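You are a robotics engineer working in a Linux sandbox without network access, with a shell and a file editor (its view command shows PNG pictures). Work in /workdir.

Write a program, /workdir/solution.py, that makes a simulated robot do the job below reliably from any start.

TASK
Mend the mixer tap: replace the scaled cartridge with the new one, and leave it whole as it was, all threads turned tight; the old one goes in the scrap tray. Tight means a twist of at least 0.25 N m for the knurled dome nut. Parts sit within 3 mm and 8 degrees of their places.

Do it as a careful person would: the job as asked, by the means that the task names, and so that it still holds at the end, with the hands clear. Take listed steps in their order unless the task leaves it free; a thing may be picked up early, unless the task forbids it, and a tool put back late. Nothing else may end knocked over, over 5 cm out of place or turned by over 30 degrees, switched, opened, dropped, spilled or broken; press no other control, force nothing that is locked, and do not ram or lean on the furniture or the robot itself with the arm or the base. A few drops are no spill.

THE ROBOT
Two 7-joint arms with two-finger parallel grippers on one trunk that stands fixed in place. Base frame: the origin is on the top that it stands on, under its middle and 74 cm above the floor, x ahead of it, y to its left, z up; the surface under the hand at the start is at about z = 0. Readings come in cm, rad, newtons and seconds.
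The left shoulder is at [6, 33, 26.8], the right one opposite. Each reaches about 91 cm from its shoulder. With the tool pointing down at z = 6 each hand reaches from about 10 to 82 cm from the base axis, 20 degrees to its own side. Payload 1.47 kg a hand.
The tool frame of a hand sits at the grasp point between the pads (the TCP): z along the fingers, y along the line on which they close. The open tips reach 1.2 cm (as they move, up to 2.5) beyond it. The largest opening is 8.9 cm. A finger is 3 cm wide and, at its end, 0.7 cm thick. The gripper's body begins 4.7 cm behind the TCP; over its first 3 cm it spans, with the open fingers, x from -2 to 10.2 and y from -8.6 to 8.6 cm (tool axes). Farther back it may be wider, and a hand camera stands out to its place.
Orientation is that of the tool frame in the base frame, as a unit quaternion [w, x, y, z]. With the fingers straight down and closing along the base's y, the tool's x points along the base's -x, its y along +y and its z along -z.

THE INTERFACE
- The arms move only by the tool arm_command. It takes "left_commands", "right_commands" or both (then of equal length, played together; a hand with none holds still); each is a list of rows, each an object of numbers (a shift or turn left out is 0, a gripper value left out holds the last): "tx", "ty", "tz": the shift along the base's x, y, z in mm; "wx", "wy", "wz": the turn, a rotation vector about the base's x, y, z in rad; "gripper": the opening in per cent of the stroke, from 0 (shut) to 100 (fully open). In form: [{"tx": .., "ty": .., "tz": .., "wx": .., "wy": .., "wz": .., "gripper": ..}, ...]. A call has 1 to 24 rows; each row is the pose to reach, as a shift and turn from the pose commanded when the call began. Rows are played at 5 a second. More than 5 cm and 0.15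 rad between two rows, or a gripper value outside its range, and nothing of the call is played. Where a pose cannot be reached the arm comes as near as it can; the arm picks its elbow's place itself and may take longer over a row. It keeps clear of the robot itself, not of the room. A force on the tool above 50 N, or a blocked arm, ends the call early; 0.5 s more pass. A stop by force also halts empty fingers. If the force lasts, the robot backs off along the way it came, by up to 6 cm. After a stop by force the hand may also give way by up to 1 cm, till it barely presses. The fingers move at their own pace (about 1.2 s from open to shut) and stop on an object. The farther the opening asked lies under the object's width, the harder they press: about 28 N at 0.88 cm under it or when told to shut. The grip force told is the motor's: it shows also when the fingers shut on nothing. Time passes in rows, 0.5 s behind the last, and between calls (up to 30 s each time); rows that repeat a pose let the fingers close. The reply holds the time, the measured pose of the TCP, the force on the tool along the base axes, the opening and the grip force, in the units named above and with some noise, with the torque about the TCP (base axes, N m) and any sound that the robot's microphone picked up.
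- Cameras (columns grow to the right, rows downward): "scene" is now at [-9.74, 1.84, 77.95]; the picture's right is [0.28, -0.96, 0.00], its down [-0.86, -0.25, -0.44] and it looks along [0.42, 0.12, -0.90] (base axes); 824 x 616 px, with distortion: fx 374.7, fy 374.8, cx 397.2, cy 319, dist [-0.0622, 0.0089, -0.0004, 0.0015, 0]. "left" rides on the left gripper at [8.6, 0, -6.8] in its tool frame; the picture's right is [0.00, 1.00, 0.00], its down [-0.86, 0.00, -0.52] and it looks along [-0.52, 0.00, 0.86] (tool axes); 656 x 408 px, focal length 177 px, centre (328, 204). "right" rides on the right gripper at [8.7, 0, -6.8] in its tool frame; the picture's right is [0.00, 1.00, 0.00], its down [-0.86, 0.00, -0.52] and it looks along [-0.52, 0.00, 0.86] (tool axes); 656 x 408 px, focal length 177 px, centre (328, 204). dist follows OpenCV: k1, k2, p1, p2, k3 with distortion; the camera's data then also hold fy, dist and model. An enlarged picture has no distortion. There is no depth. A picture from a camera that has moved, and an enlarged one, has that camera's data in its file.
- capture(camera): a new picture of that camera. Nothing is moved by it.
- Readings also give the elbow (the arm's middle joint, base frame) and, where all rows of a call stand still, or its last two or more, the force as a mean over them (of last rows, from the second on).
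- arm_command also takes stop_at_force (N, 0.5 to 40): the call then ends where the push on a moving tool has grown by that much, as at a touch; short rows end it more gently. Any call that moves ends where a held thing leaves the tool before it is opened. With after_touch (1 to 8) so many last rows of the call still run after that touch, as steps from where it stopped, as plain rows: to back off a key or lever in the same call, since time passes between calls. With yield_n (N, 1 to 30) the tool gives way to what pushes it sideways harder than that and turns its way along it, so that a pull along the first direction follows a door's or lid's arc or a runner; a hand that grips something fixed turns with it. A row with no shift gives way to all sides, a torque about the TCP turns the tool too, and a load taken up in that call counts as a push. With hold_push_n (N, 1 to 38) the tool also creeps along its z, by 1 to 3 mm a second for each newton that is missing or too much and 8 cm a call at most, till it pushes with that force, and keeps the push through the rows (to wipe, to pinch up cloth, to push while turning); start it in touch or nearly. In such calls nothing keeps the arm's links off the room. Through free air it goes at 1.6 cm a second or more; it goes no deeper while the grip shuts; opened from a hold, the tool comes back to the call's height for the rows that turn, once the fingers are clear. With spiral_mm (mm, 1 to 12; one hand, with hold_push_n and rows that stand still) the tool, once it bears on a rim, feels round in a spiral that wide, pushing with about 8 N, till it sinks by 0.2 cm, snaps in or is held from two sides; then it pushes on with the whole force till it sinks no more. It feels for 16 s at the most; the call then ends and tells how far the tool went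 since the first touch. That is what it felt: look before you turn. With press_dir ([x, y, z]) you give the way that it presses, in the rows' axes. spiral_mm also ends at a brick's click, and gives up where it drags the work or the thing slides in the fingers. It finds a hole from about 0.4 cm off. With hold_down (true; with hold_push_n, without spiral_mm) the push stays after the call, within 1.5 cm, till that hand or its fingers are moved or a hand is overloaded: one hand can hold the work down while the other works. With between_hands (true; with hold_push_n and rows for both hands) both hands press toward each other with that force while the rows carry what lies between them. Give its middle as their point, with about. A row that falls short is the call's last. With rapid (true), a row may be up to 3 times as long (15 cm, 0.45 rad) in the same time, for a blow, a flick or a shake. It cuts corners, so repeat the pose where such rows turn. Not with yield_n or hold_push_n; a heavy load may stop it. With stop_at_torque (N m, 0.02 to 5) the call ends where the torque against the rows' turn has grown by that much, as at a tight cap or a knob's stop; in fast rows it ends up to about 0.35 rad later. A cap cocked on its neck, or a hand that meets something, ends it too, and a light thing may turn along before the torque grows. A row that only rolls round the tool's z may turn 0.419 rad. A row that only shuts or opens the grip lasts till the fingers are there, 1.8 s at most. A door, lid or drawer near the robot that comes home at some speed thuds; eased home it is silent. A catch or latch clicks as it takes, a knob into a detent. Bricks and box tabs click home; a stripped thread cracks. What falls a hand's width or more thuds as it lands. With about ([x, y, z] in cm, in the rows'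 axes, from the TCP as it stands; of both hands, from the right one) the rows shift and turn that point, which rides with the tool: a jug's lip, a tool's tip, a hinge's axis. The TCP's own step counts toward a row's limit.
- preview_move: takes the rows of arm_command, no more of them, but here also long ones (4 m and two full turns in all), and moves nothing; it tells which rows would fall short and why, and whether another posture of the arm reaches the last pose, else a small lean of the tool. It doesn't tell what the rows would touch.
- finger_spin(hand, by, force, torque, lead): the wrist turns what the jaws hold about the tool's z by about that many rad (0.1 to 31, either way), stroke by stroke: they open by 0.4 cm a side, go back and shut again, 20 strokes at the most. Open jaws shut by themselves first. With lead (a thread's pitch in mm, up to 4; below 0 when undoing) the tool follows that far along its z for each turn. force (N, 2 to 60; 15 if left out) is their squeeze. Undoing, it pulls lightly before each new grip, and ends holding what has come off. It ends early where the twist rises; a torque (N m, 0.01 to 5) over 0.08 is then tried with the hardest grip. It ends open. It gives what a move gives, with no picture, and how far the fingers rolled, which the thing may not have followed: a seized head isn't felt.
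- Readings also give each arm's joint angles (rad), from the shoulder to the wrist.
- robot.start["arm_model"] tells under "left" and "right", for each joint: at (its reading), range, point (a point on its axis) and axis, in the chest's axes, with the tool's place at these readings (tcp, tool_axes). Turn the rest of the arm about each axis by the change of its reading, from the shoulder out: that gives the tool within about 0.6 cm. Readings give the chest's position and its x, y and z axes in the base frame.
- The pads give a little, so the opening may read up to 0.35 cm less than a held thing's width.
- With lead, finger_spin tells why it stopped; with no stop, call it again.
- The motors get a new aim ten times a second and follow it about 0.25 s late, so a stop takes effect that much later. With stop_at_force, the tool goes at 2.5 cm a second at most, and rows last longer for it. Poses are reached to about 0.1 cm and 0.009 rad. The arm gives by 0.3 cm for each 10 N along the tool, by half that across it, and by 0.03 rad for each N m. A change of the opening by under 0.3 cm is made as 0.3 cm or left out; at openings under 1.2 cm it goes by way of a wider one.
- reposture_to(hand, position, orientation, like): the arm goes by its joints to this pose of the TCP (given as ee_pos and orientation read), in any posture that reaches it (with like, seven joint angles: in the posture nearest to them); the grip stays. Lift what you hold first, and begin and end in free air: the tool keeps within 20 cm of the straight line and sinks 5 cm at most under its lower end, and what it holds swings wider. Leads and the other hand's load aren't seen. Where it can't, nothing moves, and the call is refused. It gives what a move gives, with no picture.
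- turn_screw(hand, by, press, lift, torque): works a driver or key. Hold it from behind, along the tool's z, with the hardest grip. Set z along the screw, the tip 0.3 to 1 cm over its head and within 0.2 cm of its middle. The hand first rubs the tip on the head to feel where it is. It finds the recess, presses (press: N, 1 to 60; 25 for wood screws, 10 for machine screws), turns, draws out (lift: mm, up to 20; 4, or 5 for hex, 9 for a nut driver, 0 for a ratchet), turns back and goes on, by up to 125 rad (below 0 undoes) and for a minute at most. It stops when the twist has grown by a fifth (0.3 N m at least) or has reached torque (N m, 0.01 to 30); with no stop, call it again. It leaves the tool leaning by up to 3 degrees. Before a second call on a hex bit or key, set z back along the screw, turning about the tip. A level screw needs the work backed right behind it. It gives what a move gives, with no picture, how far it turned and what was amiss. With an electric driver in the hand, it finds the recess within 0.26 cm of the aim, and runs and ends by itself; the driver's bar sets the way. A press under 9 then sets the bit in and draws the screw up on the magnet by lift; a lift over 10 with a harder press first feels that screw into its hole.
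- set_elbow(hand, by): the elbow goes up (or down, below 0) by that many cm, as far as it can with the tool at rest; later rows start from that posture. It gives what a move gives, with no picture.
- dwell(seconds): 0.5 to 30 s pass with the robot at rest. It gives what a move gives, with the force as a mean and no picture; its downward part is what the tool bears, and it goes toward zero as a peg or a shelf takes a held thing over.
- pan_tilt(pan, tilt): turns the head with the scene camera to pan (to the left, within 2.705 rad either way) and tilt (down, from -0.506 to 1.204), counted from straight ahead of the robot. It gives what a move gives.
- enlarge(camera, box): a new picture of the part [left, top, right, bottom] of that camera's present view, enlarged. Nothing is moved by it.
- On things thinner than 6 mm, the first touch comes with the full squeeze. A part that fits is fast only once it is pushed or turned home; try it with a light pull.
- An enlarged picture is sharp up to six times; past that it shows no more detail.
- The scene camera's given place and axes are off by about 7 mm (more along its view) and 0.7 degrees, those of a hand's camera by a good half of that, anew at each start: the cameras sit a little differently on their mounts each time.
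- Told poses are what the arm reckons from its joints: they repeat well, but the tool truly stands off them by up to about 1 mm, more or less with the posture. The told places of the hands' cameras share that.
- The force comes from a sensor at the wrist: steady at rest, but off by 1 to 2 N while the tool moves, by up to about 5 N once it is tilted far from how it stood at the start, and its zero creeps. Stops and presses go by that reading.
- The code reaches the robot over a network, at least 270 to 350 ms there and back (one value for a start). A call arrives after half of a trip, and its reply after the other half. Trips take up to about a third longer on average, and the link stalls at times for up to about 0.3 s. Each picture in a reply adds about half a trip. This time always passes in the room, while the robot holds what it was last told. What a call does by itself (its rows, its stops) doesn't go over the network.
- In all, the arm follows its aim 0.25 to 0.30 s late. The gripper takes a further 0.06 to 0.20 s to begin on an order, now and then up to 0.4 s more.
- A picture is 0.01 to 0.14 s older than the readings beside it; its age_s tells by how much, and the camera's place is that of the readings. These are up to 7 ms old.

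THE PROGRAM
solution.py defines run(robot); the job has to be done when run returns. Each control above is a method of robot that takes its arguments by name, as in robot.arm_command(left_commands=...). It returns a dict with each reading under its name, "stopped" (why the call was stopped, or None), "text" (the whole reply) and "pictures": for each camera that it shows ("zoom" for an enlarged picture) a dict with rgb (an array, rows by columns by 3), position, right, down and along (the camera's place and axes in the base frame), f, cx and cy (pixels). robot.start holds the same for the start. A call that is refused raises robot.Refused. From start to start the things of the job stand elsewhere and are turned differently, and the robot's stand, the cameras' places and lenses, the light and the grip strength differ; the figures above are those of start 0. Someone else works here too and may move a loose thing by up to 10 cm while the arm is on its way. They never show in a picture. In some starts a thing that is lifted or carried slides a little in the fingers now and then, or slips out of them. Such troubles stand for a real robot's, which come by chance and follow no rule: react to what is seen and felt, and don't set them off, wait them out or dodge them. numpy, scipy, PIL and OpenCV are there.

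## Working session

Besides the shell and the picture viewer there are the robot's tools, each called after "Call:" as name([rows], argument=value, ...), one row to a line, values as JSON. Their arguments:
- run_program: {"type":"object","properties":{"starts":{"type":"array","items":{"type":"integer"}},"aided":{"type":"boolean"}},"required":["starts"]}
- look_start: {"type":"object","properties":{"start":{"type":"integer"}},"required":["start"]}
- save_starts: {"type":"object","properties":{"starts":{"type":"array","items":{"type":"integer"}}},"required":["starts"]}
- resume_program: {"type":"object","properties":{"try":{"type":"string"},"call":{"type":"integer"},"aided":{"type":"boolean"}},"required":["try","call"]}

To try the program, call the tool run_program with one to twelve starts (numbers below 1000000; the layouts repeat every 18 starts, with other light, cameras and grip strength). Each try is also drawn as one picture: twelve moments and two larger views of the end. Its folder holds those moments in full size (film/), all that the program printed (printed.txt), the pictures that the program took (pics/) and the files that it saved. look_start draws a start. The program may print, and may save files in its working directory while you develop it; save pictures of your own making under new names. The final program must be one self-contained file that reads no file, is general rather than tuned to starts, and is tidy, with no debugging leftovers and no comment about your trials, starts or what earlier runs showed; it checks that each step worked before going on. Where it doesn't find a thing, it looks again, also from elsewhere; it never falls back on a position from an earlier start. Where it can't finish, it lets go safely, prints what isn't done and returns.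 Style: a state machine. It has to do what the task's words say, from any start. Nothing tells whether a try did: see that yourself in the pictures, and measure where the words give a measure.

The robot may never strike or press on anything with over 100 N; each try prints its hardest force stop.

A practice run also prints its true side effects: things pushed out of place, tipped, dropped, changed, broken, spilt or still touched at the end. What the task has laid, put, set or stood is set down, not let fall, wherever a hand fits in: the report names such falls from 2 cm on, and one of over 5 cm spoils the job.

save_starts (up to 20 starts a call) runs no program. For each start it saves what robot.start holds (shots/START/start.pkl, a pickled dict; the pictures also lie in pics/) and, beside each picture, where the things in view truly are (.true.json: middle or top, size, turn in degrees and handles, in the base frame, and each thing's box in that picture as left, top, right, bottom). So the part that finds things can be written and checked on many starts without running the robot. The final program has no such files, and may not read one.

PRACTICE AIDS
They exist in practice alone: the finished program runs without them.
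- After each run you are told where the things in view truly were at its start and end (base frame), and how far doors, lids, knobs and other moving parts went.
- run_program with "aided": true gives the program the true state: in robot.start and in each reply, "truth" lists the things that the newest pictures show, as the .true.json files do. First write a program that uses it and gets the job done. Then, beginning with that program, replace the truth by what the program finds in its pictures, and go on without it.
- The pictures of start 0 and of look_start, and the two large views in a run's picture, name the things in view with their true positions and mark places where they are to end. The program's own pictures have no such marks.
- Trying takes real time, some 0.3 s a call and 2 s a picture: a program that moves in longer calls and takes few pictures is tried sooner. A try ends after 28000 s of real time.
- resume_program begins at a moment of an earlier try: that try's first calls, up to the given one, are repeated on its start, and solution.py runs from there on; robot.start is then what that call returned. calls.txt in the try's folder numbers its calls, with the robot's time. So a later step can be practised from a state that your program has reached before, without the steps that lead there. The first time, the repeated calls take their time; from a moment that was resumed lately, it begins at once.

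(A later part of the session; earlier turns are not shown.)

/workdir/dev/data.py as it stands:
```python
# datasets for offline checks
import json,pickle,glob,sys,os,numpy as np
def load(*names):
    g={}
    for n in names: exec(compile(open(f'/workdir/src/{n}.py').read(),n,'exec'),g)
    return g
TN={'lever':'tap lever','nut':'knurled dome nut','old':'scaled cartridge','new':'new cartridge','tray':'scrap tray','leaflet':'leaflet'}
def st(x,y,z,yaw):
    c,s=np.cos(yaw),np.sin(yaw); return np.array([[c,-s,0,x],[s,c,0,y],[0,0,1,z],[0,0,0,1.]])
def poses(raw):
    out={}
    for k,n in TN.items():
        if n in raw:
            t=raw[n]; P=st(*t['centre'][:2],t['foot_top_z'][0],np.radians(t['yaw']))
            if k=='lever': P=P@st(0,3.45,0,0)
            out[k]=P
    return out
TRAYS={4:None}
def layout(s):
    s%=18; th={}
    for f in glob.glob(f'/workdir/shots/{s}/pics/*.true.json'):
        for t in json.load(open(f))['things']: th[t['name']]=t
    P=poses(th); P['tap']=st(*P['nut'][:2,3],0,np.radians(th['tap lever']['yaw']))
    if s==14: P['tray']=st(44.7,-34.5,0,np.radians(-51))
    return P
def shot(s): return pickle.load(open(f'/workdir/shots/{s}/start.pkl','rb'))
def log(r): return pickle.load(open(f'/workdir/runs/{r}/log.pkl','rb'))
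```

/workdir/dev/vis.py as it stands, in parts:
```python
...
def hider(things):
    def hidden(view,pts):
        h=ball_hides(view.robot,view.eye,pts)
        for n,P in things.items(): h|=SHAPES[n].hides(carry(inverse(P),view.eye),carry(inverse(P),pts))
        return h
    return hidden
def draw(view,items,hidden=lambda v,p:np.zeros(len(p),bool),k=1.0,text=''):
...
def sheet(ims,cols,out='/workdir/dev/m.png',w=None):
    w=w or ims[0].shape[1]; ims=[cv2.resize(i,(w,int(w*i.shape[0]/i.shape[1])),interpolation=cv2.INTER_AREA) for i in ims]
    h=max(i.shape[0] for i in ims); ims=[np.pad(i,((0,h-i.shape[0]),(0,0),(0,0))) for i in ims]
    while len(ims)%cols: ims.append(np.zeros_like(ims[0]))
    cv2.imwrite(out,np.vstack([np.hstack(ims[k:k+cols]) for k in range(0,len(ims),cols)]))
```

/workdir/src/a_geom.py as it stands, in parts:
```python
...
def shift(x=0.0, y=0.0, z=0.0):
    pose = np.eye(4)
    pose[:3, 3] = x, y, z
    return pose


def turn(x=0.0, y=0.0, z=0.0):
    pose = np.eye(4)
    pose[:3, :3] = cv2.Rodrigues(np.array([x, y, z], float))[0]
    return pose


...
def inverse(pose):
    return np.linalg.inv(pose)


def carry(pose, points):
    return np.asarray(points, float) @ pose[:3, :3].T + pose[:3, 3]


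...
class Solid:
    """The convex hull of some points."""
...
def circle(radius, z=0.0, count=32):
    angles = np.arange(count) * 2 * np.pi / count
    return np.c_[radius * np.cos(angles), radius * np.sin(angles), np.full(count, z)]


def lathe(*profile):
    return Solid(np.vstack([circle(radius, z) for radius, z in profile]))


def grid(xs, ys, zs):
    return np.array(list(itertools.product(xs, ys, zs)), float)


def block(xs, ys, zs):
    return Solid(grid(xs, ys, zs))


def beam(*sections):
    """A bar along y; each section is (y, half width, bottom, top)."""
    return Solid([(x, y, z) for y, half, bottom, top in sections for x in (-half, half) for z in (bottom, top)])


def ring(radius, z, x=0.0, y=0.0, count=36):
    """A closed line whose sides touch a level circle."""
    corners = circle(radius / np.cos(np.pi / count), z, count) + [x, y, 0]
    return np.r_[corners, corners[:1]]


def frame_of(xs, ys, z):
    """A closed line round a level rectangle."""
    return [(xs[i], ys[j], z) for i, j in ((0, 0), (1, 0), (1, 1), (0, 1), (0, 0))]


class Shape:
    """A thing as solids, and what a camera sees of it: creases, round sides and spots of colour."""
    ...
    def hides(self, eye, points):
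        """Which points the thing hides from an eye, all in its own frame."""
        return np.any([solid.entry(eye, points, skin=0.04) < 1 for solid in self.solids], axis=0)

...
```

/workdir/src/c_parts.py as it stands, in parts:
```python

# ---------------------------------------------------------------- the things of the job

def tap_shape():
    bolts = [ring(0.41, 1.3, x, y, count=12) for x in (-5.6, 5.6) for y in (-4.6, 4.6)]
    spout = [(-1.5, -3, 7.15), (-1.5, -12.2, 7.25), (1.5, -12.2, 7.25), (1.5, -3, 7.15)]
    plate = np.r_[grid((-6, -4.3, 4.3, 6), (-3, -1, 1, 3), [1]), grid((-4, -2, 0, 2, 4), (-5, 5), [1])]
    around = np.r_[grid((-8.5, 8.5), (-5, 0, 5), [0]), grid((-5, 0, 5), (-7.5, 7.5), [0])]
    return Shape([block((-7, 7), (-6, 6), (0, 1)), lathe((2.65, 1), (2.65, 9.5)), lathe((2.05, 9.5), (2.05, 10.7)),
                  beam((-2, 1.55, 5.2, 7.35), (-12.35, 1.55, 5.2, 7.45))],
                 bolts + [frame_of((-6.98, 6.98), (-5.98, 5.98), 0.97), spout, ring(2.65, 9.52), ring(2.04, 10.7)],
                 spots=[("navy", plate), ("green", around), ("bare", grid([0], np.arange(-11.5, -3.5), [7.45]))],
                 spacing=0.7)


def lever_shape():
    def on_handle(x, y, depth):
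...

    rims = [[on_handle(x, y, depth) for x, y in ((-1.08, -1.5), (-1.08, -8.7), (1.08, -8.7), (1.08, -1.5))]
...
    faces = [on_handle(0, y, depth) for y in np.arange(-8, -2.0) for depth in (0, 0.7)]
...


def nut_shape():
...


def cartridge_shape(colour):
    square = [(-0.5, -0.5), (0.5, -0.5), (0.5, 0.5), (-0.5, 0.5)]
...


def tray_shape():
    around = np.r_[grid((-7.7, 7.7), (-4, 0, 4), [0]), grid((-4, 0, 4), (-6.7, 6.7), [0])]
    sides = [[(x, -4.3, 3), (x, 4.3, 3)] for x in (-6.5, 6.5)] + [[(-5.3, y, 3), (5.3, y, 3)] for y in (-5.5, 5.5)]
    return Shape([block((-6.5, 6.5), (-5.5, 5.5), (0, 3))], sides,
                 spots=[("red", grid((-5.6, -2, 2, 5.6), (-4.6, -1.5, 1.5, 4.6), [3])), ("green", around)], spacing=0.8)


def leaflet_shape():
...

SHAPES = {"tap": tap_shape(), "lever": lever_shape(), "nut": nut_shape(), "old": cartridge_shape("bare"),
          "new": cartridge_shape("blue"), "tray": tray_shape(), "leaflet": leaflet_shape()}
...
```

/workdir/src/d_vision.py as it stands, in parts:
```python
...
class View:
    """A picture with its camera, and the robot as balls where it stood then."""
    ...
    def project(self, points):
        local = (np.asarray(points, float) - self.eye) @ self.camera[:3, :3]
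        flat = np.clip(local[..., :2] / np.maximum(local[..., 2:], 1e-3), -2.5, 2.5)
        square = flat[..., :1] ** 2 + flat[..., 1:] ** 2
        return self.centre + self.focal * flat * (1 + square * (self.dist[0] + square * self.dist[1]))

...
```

View /workdir/dev/m.png

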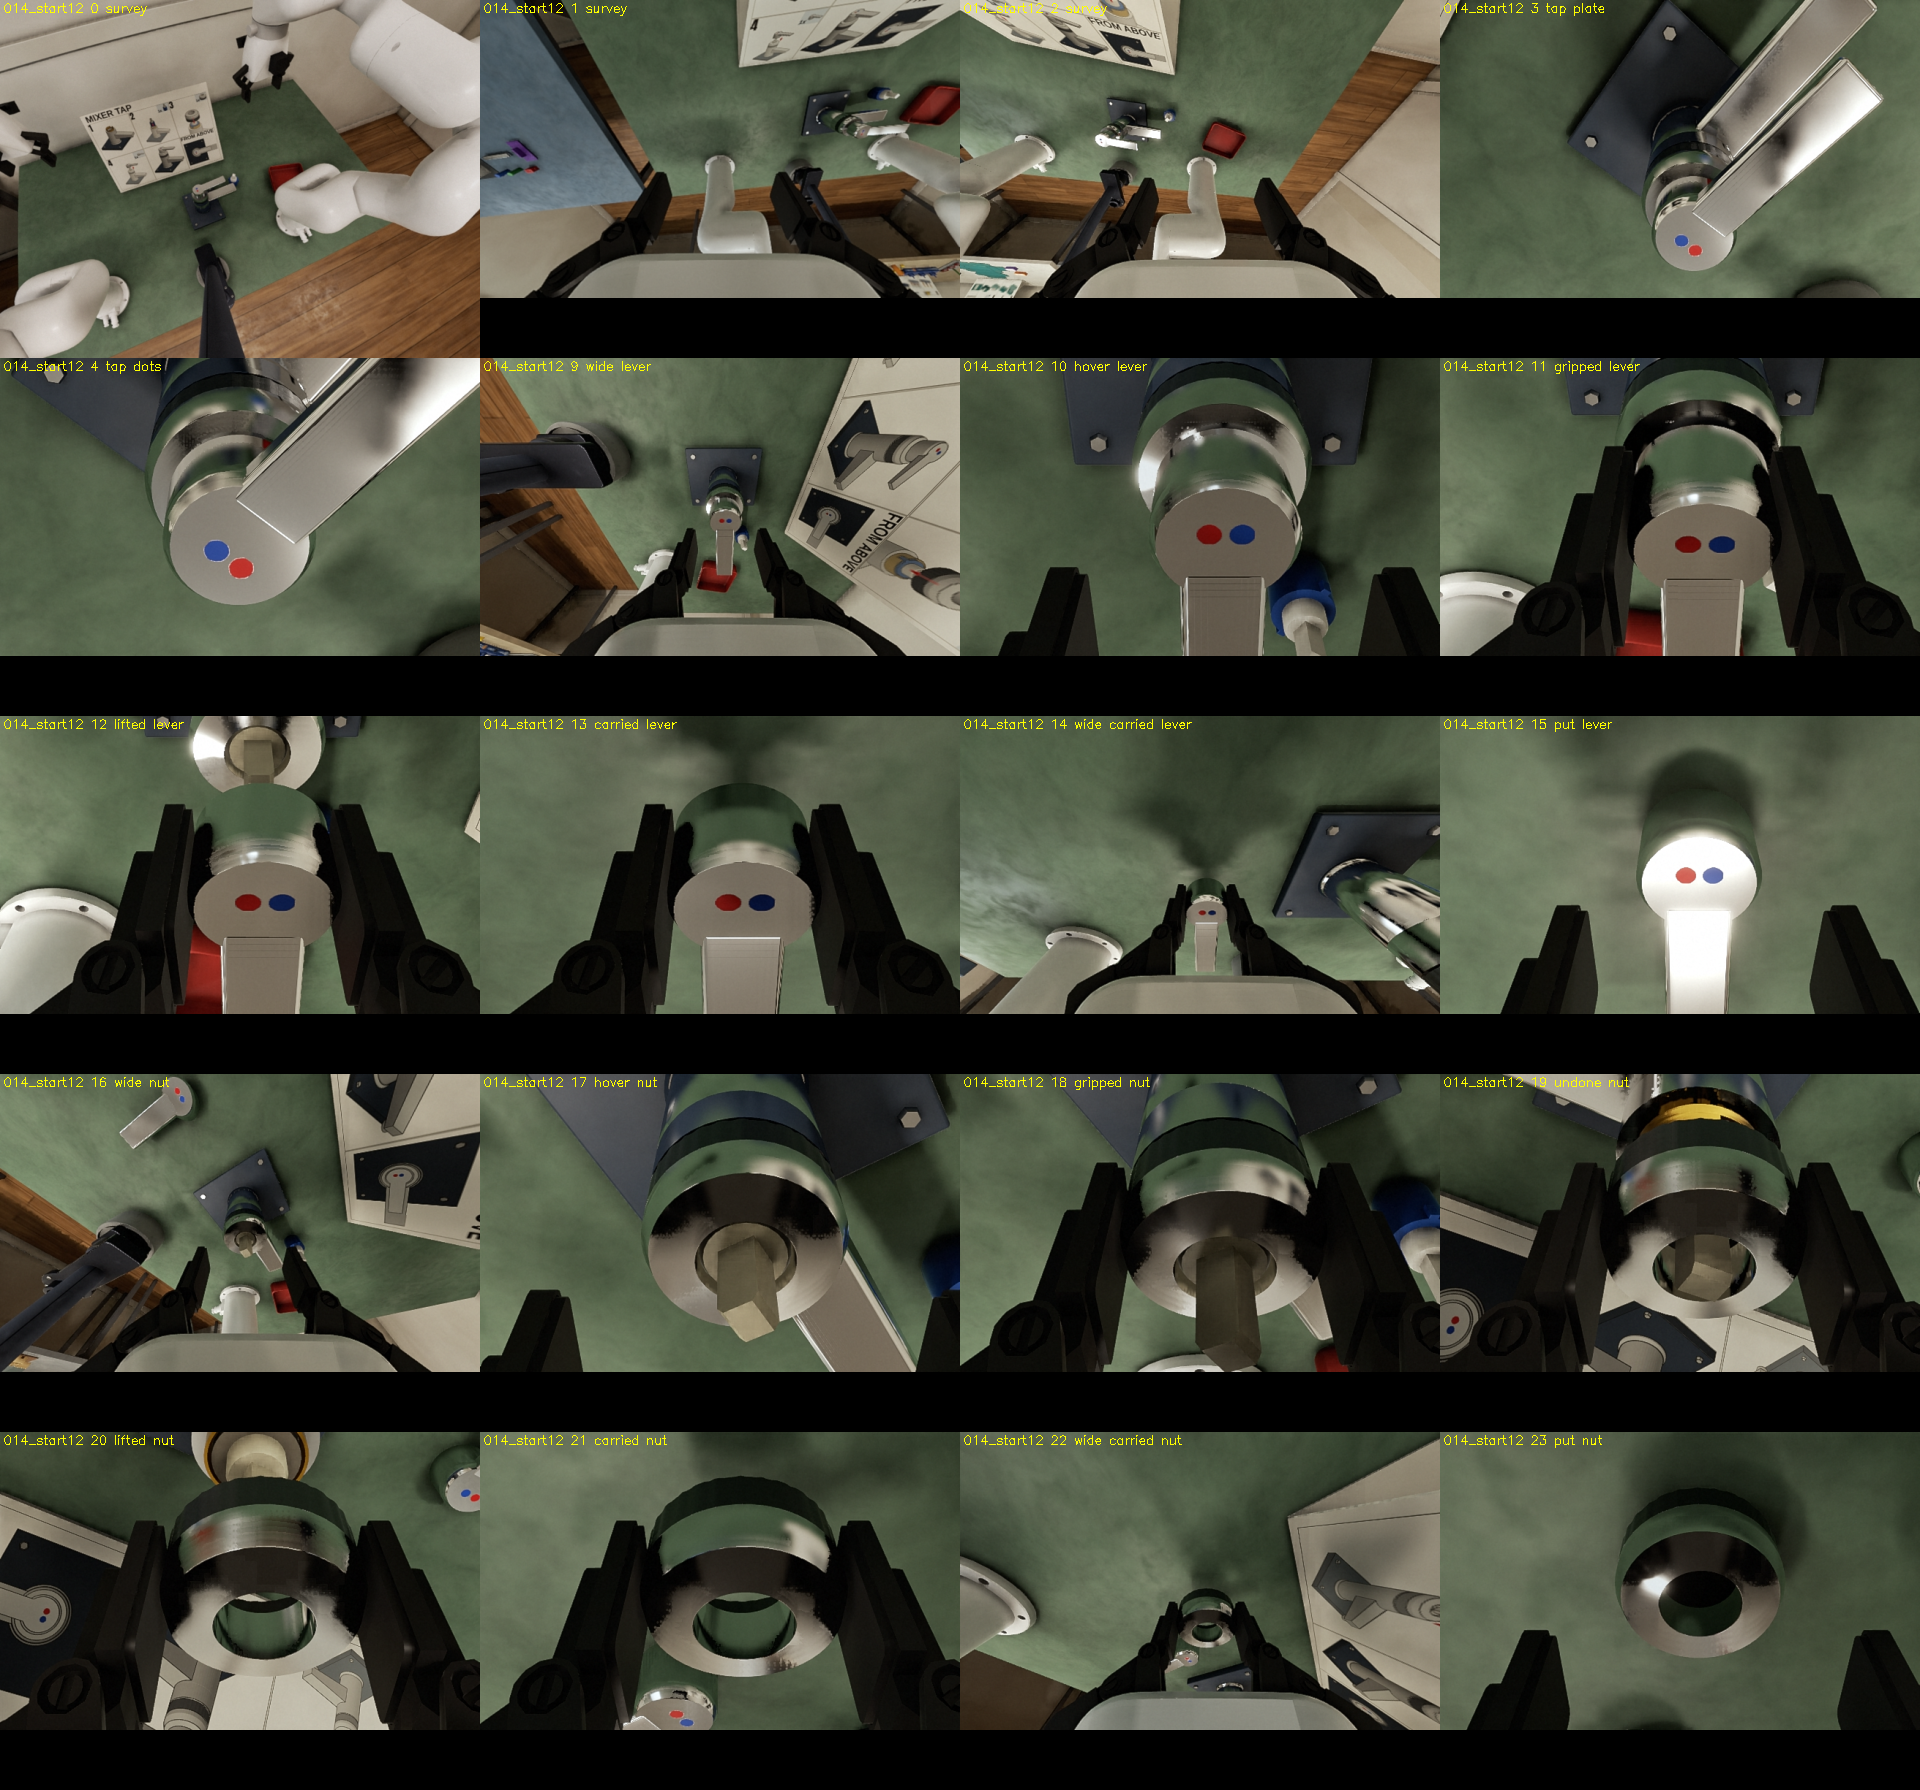

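```bash
cd /workdir; python - <<'E'
import re
s=open('src/c_parts.py').read()
a=s.index('def lever_shape'); b=s.index('def tray_shape')
s=s[:a]+'''def lever_shape():
    def on_handle(x, y, depth):
        return x, y, 2.56 - 0.1 * y - depth

    rims = [[on_handle(x, y, depth) for x, y in ((-1.08, -1.5), (-1.08, -8.7), (1.08, -8.7), (1.08, -1.5))]
            for depth in (0.2, 0.62)]
    dots = [ring(0.28, 2.6, x, 0.39, count=12) for x in (-0.39, 0.39)]
    faces = [on_handle(0, y, depth) for y in np.arange(-8, -2.0) for depth in (0, 0.7)]
    return Shape([lathe((1.89, 0), (1.89, 2.22), (1.69, 2.56)), beam((-0.95, 1.1, 2.0, 2.62), (-8.75, 1.1, 2.76, 3.4))],
                 [ring(1.69, 2.56), ring(1.89, 0, count=18)] + dots + rims, [(1.89, 0.3, 2.2)],
                 [("bare", np.r_[faces, circle(1.2, 2.56, 6), circle(1.3, 0, 6)])], 0.45)


def nut_shape():
    return Shape([lathe((2.62, 0), (2.62, 1.75), (2.36, 2.3), (1.22, 2.56))],
                 [ring(1.22, 2.56), ring(2.36, 2.3, count=48), ring(2.62, 1.14), ring(2.62, 0), ring(2.1, 0)],
                 [(2.62, 0, 1.75)], [("bare", np.r_[circle(1.8, 2.44, 12), circle(2.35, 0, 12)])])


def cartridge_shape(colour):
    square = [(-0.5, -0.5), (0.5, -0.5), (0.5, 0.5), (-0.5, 0.5)]
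    stem = [[(x, y, 4.25), (x, y, 6.3)] for x, y in square] + [frame_of((-0.35, 0.35), (-0.49, 0.49), 6.49)]
    lugs = [[(side * x, y, z) for x, y in ((1.73, -0.2), (2.0, -0.2), (2.0, 0.2), (1.73, 0.2))]
            for side in (-1, 1) for z in (2.46, 3.1)]
    lugs += [[(x, y, 2.46), (x, y, 3.1)] for x in (-2.0, 2.0) for y in (-0.2, 0.2)]
    body = np.r_[circle(1.73, 0.8, 8), circle(1.73, 2.0, 8), circle(1.45, 3.15, 8), circle(1.0, 0, 4)]
    return Shape([lathe((1.73, 0), (1.73, 3.15)), lathe((1.14, 3.15), (1.14, 4.1), (1.04, 4.25)),
                  Solid(np.r_[grid((-0.5, 0.5), (-0.5, 0.5), (4.25, 6.3)), grid((-0.35, 0.35), (-0.49, 0.49), [6.49])]),
                  block((-2.0, 2.0), (-0.2, 0.2), (2.46, 3.1))],
                 [ring(1.73, 0), ring(1.73, 3.15), ring(1.14, 3.15), ring(1.12, 4.18, count=24)] + stem + lugs,
                 [(1.73, 0, 3.15), (1.14, 3.15, 4.1)],
                 [(colour, body), ("pale", np.r_[circle(1.14, 3.8, 6), circle(0.5, 5.5, 4), circle(0.2, 6.49, 3)])], 0.25)


'''+s[b:]
open('src/c_parts.py','w').write(s)
E
cd dev; cat > o1.py <<'E'
from vis import *
cal=pickle.load(open('/workdir/dev/cal0.pkl','rb')); ims=[]
for r,ix in (('014_start12',(3,5,7,30,1,2)),('014_start10',(3,5,2))):
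    C,T=cal[r]; L=log(r); lay=layout(int(r.split('start')[1]))
    for i in ix:
        e=L[i]; v=View(e['pic'],C if e['cam']=='right' else np.eye(4)); tr=poses(e['truth'])
        things={**{k:p for k,p in tr.items()},'tap':T}
        items=[(k,things[k]) for k in ('tap','tray','leaflet') if k in things]
        im=draw(v,items,hider({k:p for k,p in things.items() if k in('lever','nut')}),text=e['tag'])
        for n,P in items:
            for c,p in SHAPES[n].spots:
                ok=~SHAPES[n].hides(carry(inverse(P),v.eye),p)
                for u in v.project(carry(P,p[ok])): cv2.circle(im,tuple(np.round(u).astype(int).clip(-3000,3000).tolist()),2,{'green':(0,255,0),'navy':(255,128,0),'red':(255,0,255),'pale':(255,0,0),'dark':(0,0,255),'bare':(255,255,0)}[c],-1)
        ims.append(im)
sheet(ims,3)
E
python o1.py
```

```text
(no output)
```

View /workdir/dev/m.png

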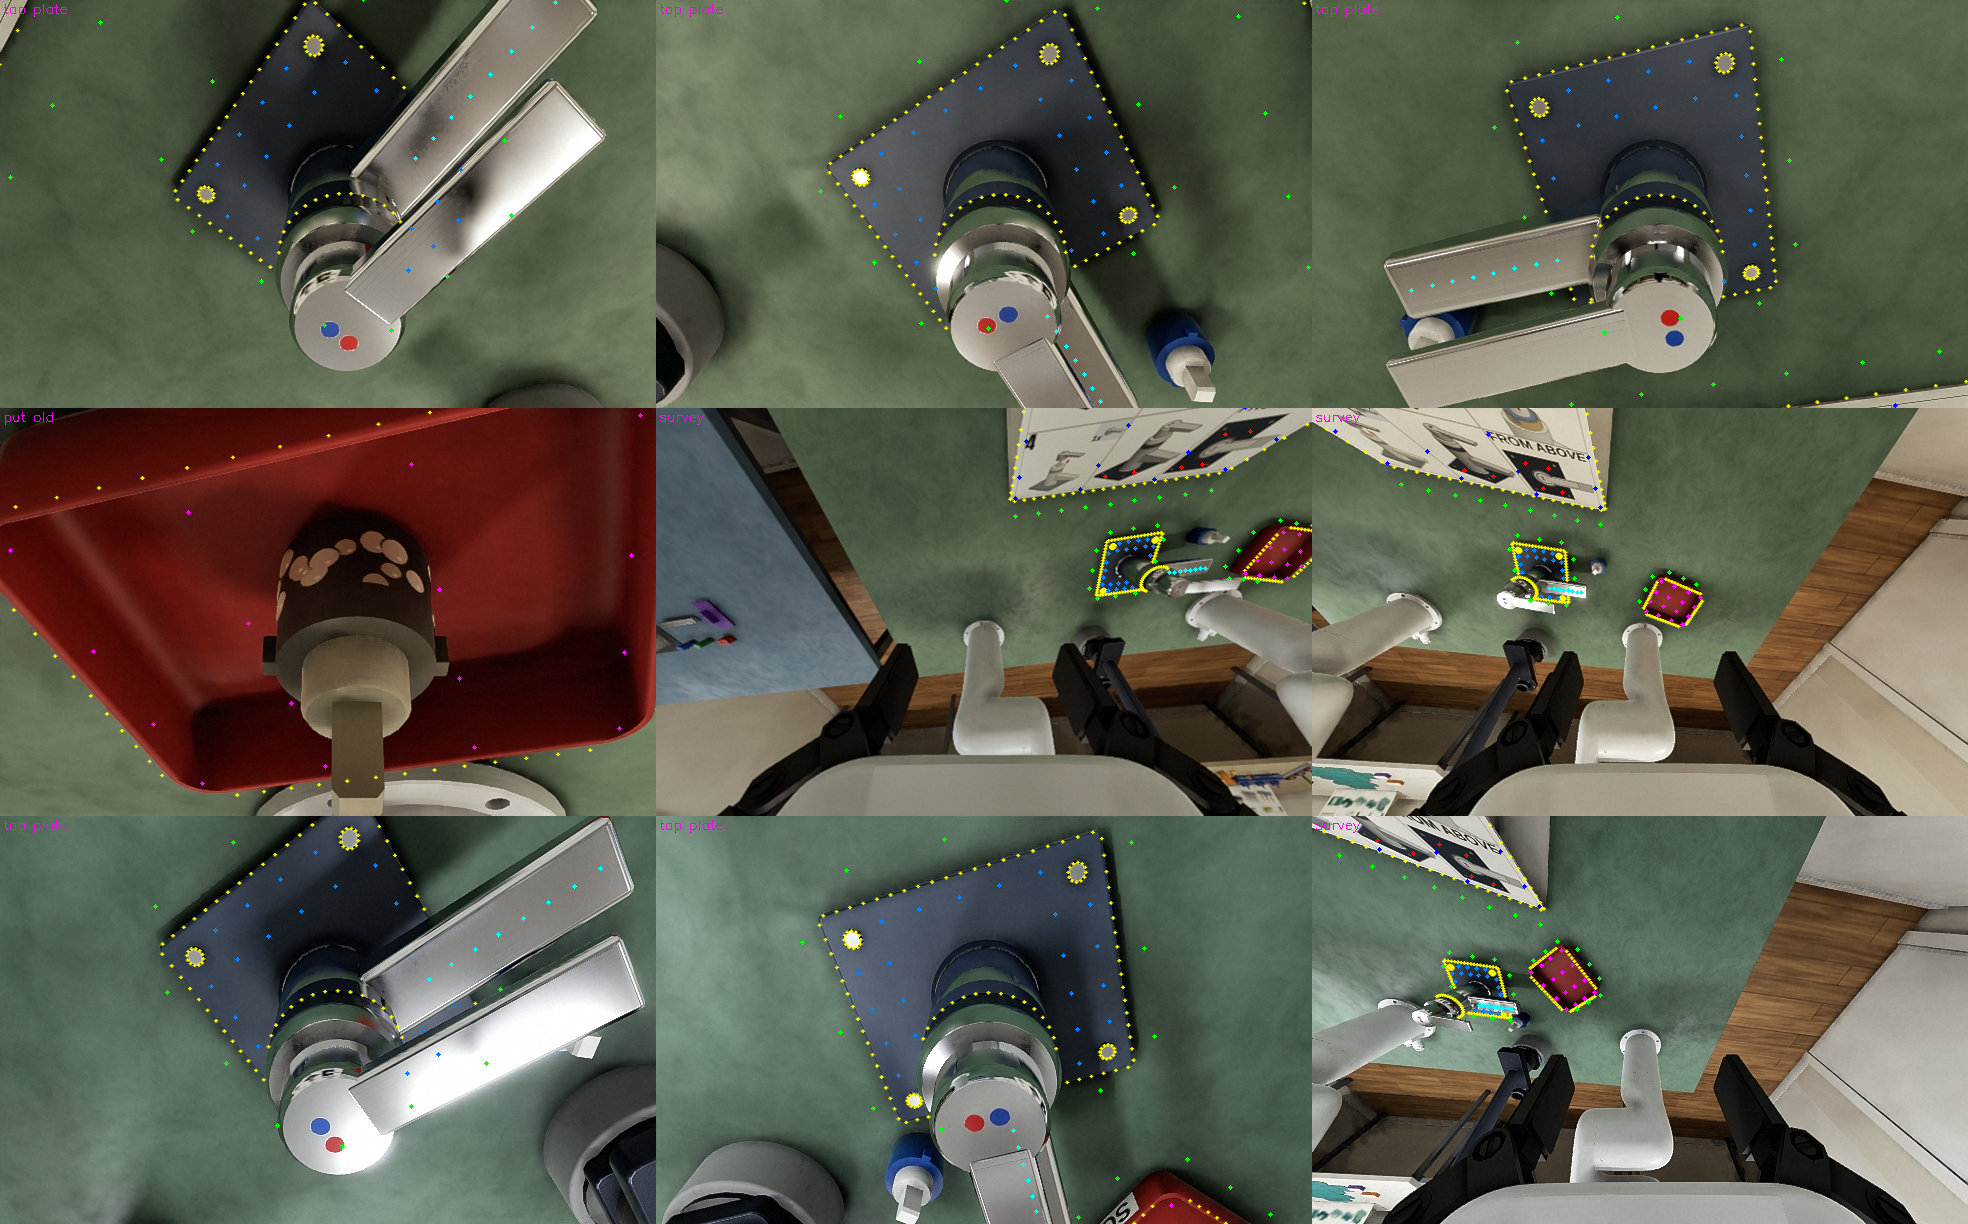

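```bash
cd /workdir; python - <<'E'
s=open('src/c_parts.py').read()
s=s.replace("spout = [(-1.5, -3, 7.15), (-1.5, -12.2, 7.25), (1.5, -12.2, 7.25), (1.5, -3, 7.15)]","spout = [(-1.55, -3, 7.2), (-1.55, -12.35, 7.3), (1.55, -12.35, 7.3), (1.55, -3, 7.2)]")
s=s.replace('''    return Shape([block((-6.5, 6.5), (-5.5, 5.5), (0, 3))], sides,
                 spots=[("red", grid((-5.6, -2, 2, 5.6), (-4.6, -1.5, 1.5, 4.6), [3])), ("green", around)], spacing=0.8)''',
'''    walls = [block(xs, (-5.5, 5.5), (0, 3)) for xs in ((-6.5, -6), (6, 6.5))]
    walls += [block((-6.5, 6.5), ys, (0, 3)) for ys in ((-5.5, -5), (5, 5.5))]
    return Shape(walls + [block((-6.5, 6.5), (-5.5, 5.5), (0, TRAY_FLOOR))], sides,
                 spots=[("red", grid((-5.6, -2, 2, 5.6), (-4.6, -1.5, 1.5, 4.6), [3])), ("green", around)], spacing=0.8)''')
a=s.index('SHAPES = {')
s=s[:a]+'''def whole_shape(tap, nut, lever):
    """The tap with its nut and lever on."""
    pieces = ((tap, shift()), (nut, shift(z=SEAT_HEIGHT["nut"])), (lever, shift(z=SEAT_HEIGHT["lever"])))
    return Shape([Solid(carry(pose, solid.corners)) for shape, pose in pieces for solid in shape.solids],
                 [carry(pose, line) for shape, pose in pieces for line in shape.creases], (),
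                 [(colour, carry(pose, points)) for shape, pose in (pieces[0], pieces[2]) for colour, points in shape.spots])


def rests(shape, tilts, yaws):
    """The poses in which a thing may lie on level ground, with its middle over the origin."""
    poses = [turn(z=yaw) @ tilt for tilt in tilts for yaw in np.radians(yaws)]
    return [shift(*-carry(pose, shape.middle)[:2], -carry(pose, shape.corners)[:, 2].min()) @ pose for pose in poses]


SHAPES = {"tap": tap_shape(), "lever": lever_shape(), "nut": nut_shape(), "old": cartridge_shape("bare"),
          "new": cartridge_shape("blue"), "tray": tray_shape(), "leaflet": leaflet_shape()}
SHAPES["whole"] = whole_shape(SHAPES["tap"], SHAPES["nut"], SHAPES["lever"])
ALL_ROUND = range(0, 360, 10)
UPRIGHT = {name: rests(SHAPES[name], [shift()], yaws) for name, yaws in (
    ("whole", ALL_ROUND), ("tray", range(0, 180, 10)), ("leaflet", range(-200, 21, 6)), ("lever", ALL_ROUND),
    ("nut", [0]), ("old", range(0, 180, 20)), ("new", range(0, 180, 20)))}
TOPPLED = {"lever": rests(SHAPES["lever"], [turn(x=0.09) @ turn(y=angle) for angle in (-np.pi / 2, np.pi / 2)]
                          + [turn(x=-0.1) @ turn(y=np.pi)], ALL_ROUND),
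           "nut": rests(SHAPES["nut"], [turn(x=np.pi)], [0]) + rests(SHAPES["nut"], [turn(x=np.pi / 2)], ALL_ROUND),
           "old": rests(SHAPES["old"], [turn(x=np.pi / 2)], ALL_ROUND),
           "new": rests(SHAPES["new"], [turn(x=np.pi / 2)], ALL_ROUND)}
CAMERA_MAST = [block((-10, 8), (-2.5, 2.5), (7, 11)), lathe((5.5, 0), (5.5, 8)),
               Solid(np.r_[circle(2.5, 10) - [3, 0, 0], circle(3.0, 70) - [10, 0, 0]])]
'''
s=s.replace('''the things of the job

''','''the things of the job

PARTS = ("lever", "nut", "old", "new")
NAMES = {"lever": "lever", "nut": "dome nut", "old": "scaled cartridge", "new": "new cartridge",
         "whole": "tap", "tray": "scrap tray", "leaflet": "leaflet"}
SEAT_HEIGHT = {"lever": 12.4, "nut": 9.6, "old": 7.7, "new": 7.7}
TRAY_FLOOR = 0.4


''',1)
open('src/c_parts.py','w').write(s)
E
cd dev; cat > o2.py <<'E'
from vis import *
cal=pickle.load(open('/workdir/dev/cal0.pkl','rb')); ims=[]
for r,ix in (('014_start12',(3,5,7)),('014_start10',(3,4,8))):
    C,T=cal[r]; L=log(r)
    for i in ix:
        e=L[i]; v=View(e['pic'],C); ims.append(draw(v,[('whole',T)],text=e['tag']))
sheet(ims,3)
for k in ('lever',):
    for P in TOPPLED[k][::36]:
        c=carry(P,SHAPES[k].solids[0].corners)[:,2].min(), carry(P,SHAPES[k].solids[1].corners)[:,2].min(); print(c)
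E
python o2.py
```

```text
(0.0, 0.00036535359687928093)
(0.0, 0.00036535359687928093)
(0.0, 0.20385997003094447)
```

View /workdir/dev/m.png

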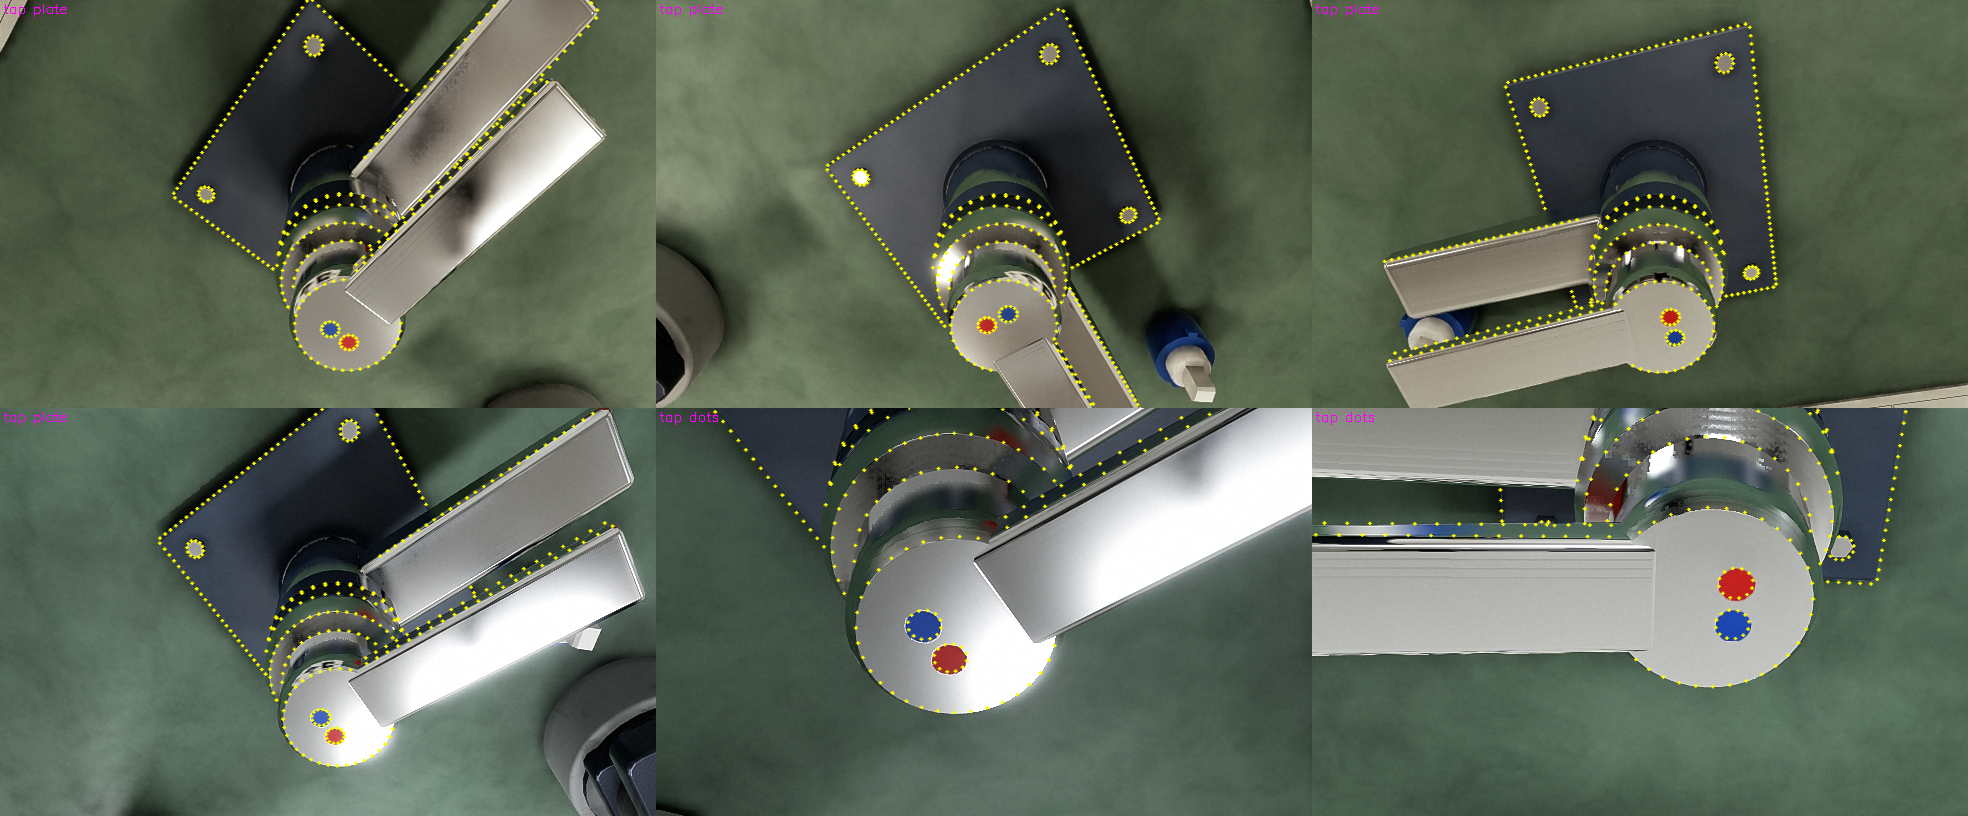

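```bash
cd /workdir; python - <<'E'
s=open('src/c_parts.py').read()
s=s.replace("spout = [(-1.55, -3, 7.2), (-1.55, -12.35, 7.3), (1.55, -12.35, 7.3), (1.55, -3, 7.2)]","spout = [(-1.5, -3, 7.35), (-1.5, -12.3, 7.45), (1.5, -12.3, 7.45), (1.5, -3, 7.35)]")
s=s.replace("beam((-2, 1.55, 5.2, 7.35), (-12.35, 1.55, 5.2, 7.45))","beam((-2, 1.5, 5.2, 7.34), (-12.3, 1.5, 5.2, 7.45))")
s=s.replace("((-1.08, -1.5), (-1.08, -8.7), (1.08, -8.7), (1.08, -1.5))]\n            for depth in (0.2, 0.62)]","((-1.04, -1.5), (-1.04, -8.7), (1.04, -8.7), (1.04, -1.5))]\n            for depth in (0.04, 0.62)]")
s=s.replace("beam((-0.95, 1.1, 2.0, 2.62), (-8.75, 1.1, 2.76, 3.4))","beam((-0.95, 1.04, 2.04, 2.62), (-8.7, 1.04, 2.81, 3.39))")
s=s.replace("turn(x=-0.1) @ turn(y=np.pi)","turn(x=-0.08) @ turn(y=np.pi)")
open('src/c_parts.py','w').write(s)
E
cd dev; python o2.py; python dims.py 2>&1 | head -40
```

```text
(0.0, 0.06461644503749953)
(0.0, 0.06461644503749953)
(0.0, 0.0029682541085298553)
('lever',) 59 pose resid [ 0.    0.05 -0.  ]
   0 [1.7  0.   2.56] [-0.003, -0.0, 0.0, -0.036] n 1652 w 0.72
   1 [1.92 0.   0.  ] [0.001, 0.0, -0.0, -0.062] n 484 w 0.65
   2 [-0.1   0.39  2.6 ] [0.005, -0.001, 0.002, -0.036] n 708 w 0.86
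   3 [0.68 0.39 2.6 ] [0.011, 0.004, 0.002, -0.037] n 708 w 0.84
   4 [-1.04 -1.5   2.67] [-0.0, 0.007, -0.01, -0.081] n 1024 w 0.72
   5 [-1.04 -1.5   2.09] [0.0, -0.001, 0.021, -0.07] n 461 w 0.61
   100 (1.89, 0.3, 2.2) [-0.007, 0.0, -0.0, -0.0] n 419 w 0.68
('nut',) 34 pose resid [-0.   -0.01 -0.  ]
   0 [1.22 0.   2.56] [-0.0, -0.0, 0.0, -0.037] n 1109 w 0.79
   1 [2.37 0.   2.3 ] [-0.003, -0.0, 0.0, -0.016] n 1545 w 0.71
   2 [2.63 0.   1.14] [0.002, 0.0, -0.0, -0.007] n 554 w 0.72
   3 [2.63 0.   0.  ] [0.0, 0.0, 0.0, -0.011] n 558 w 0.74
   100 (2.62, 0, 1.75) [-0.002, 0.0, -0.0, -0.0] n 329 w 0.54
('old', 'new') 41 pose resid [ 0.01  0.01 -0.  ]
   0 [1.74 0.   0.  ] [-0.011, -0.0, 0.0, 0.01] n 527 w 0.38
   1 [1.74 0.   3.15] [-0.011, 0.0, -0.0, -0.049] n 1109 w 0.61
   2 [1.14 0.   3.15] [0.002, -0.0, -0.0, -0.041] n 808 w 0.72
   3 [1.13 0.   4.18] [0.014, 0.0, -0.0, -0.036] n 614 w 0.33
   4 [-0.5  -0.5   4.25] [-0.0, 0.004, -0.011, 0.0] n 180 w 0.63
   5 [ 0.5  -0.5   4.25] [-0.0, 0.006, -0.062, 0.0] n 142 w 0.68
   6 [0.5  0.5  4.25] [-0.0, -0.006, 0.003, -0.0] n 214 w 0.66
   7 [-0.5   0.5   4.25] [0.0, -0.008, 0.027, -0.0] n 184 w 0.64
   8 [-0.35 -0.49  6.49] [0.0, -0.001, -0.002, -0.03] n 547 w 0.7
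   9 [-1.73 -0.2   2.46] [0.0, 0.003, 0.029, -0.08] n 67 w 0.67
   10 [-1.73 -0.2   3.1 ] [-0.0, -0.019, 0.035, -0.028] n 164 w 0.68
   11 [ 1.73 -0.2   2.46] [0.0, -0.002, 0.046, -0.057] n 66 w 0.67
   12 [ 1.73 -0.2   3.1 ] [-0.0, -0.024, 0.032, -0.024] n 164 w 0.7
   13 [-2.   -0.2   2.46] [-0.0, -0.017, -0.05, -0.0] n 63 w 0.67
   14 [-2.    0.2   2.46] [-0.0, -0.014, -0.035, 0.0] n 92 w 0.73
   15 [ 2.   -0.2   2.46] [-0.0, -0.018, -0.057, -0.0] n 62 w 0.72
   16 [2.   0.2  2.46] [-0.0, -0.019, -0.003, 0.0] n 91 w 0.75
   100 (1.73, 0, 3.15) [-0.013, -0.0, 0.0, 0.0] n 818 w 0.67
   101 (1.14, 3.15, 4.1) [0.001, 0.0, -0.0, 0.0] n 292 w 0.56
```

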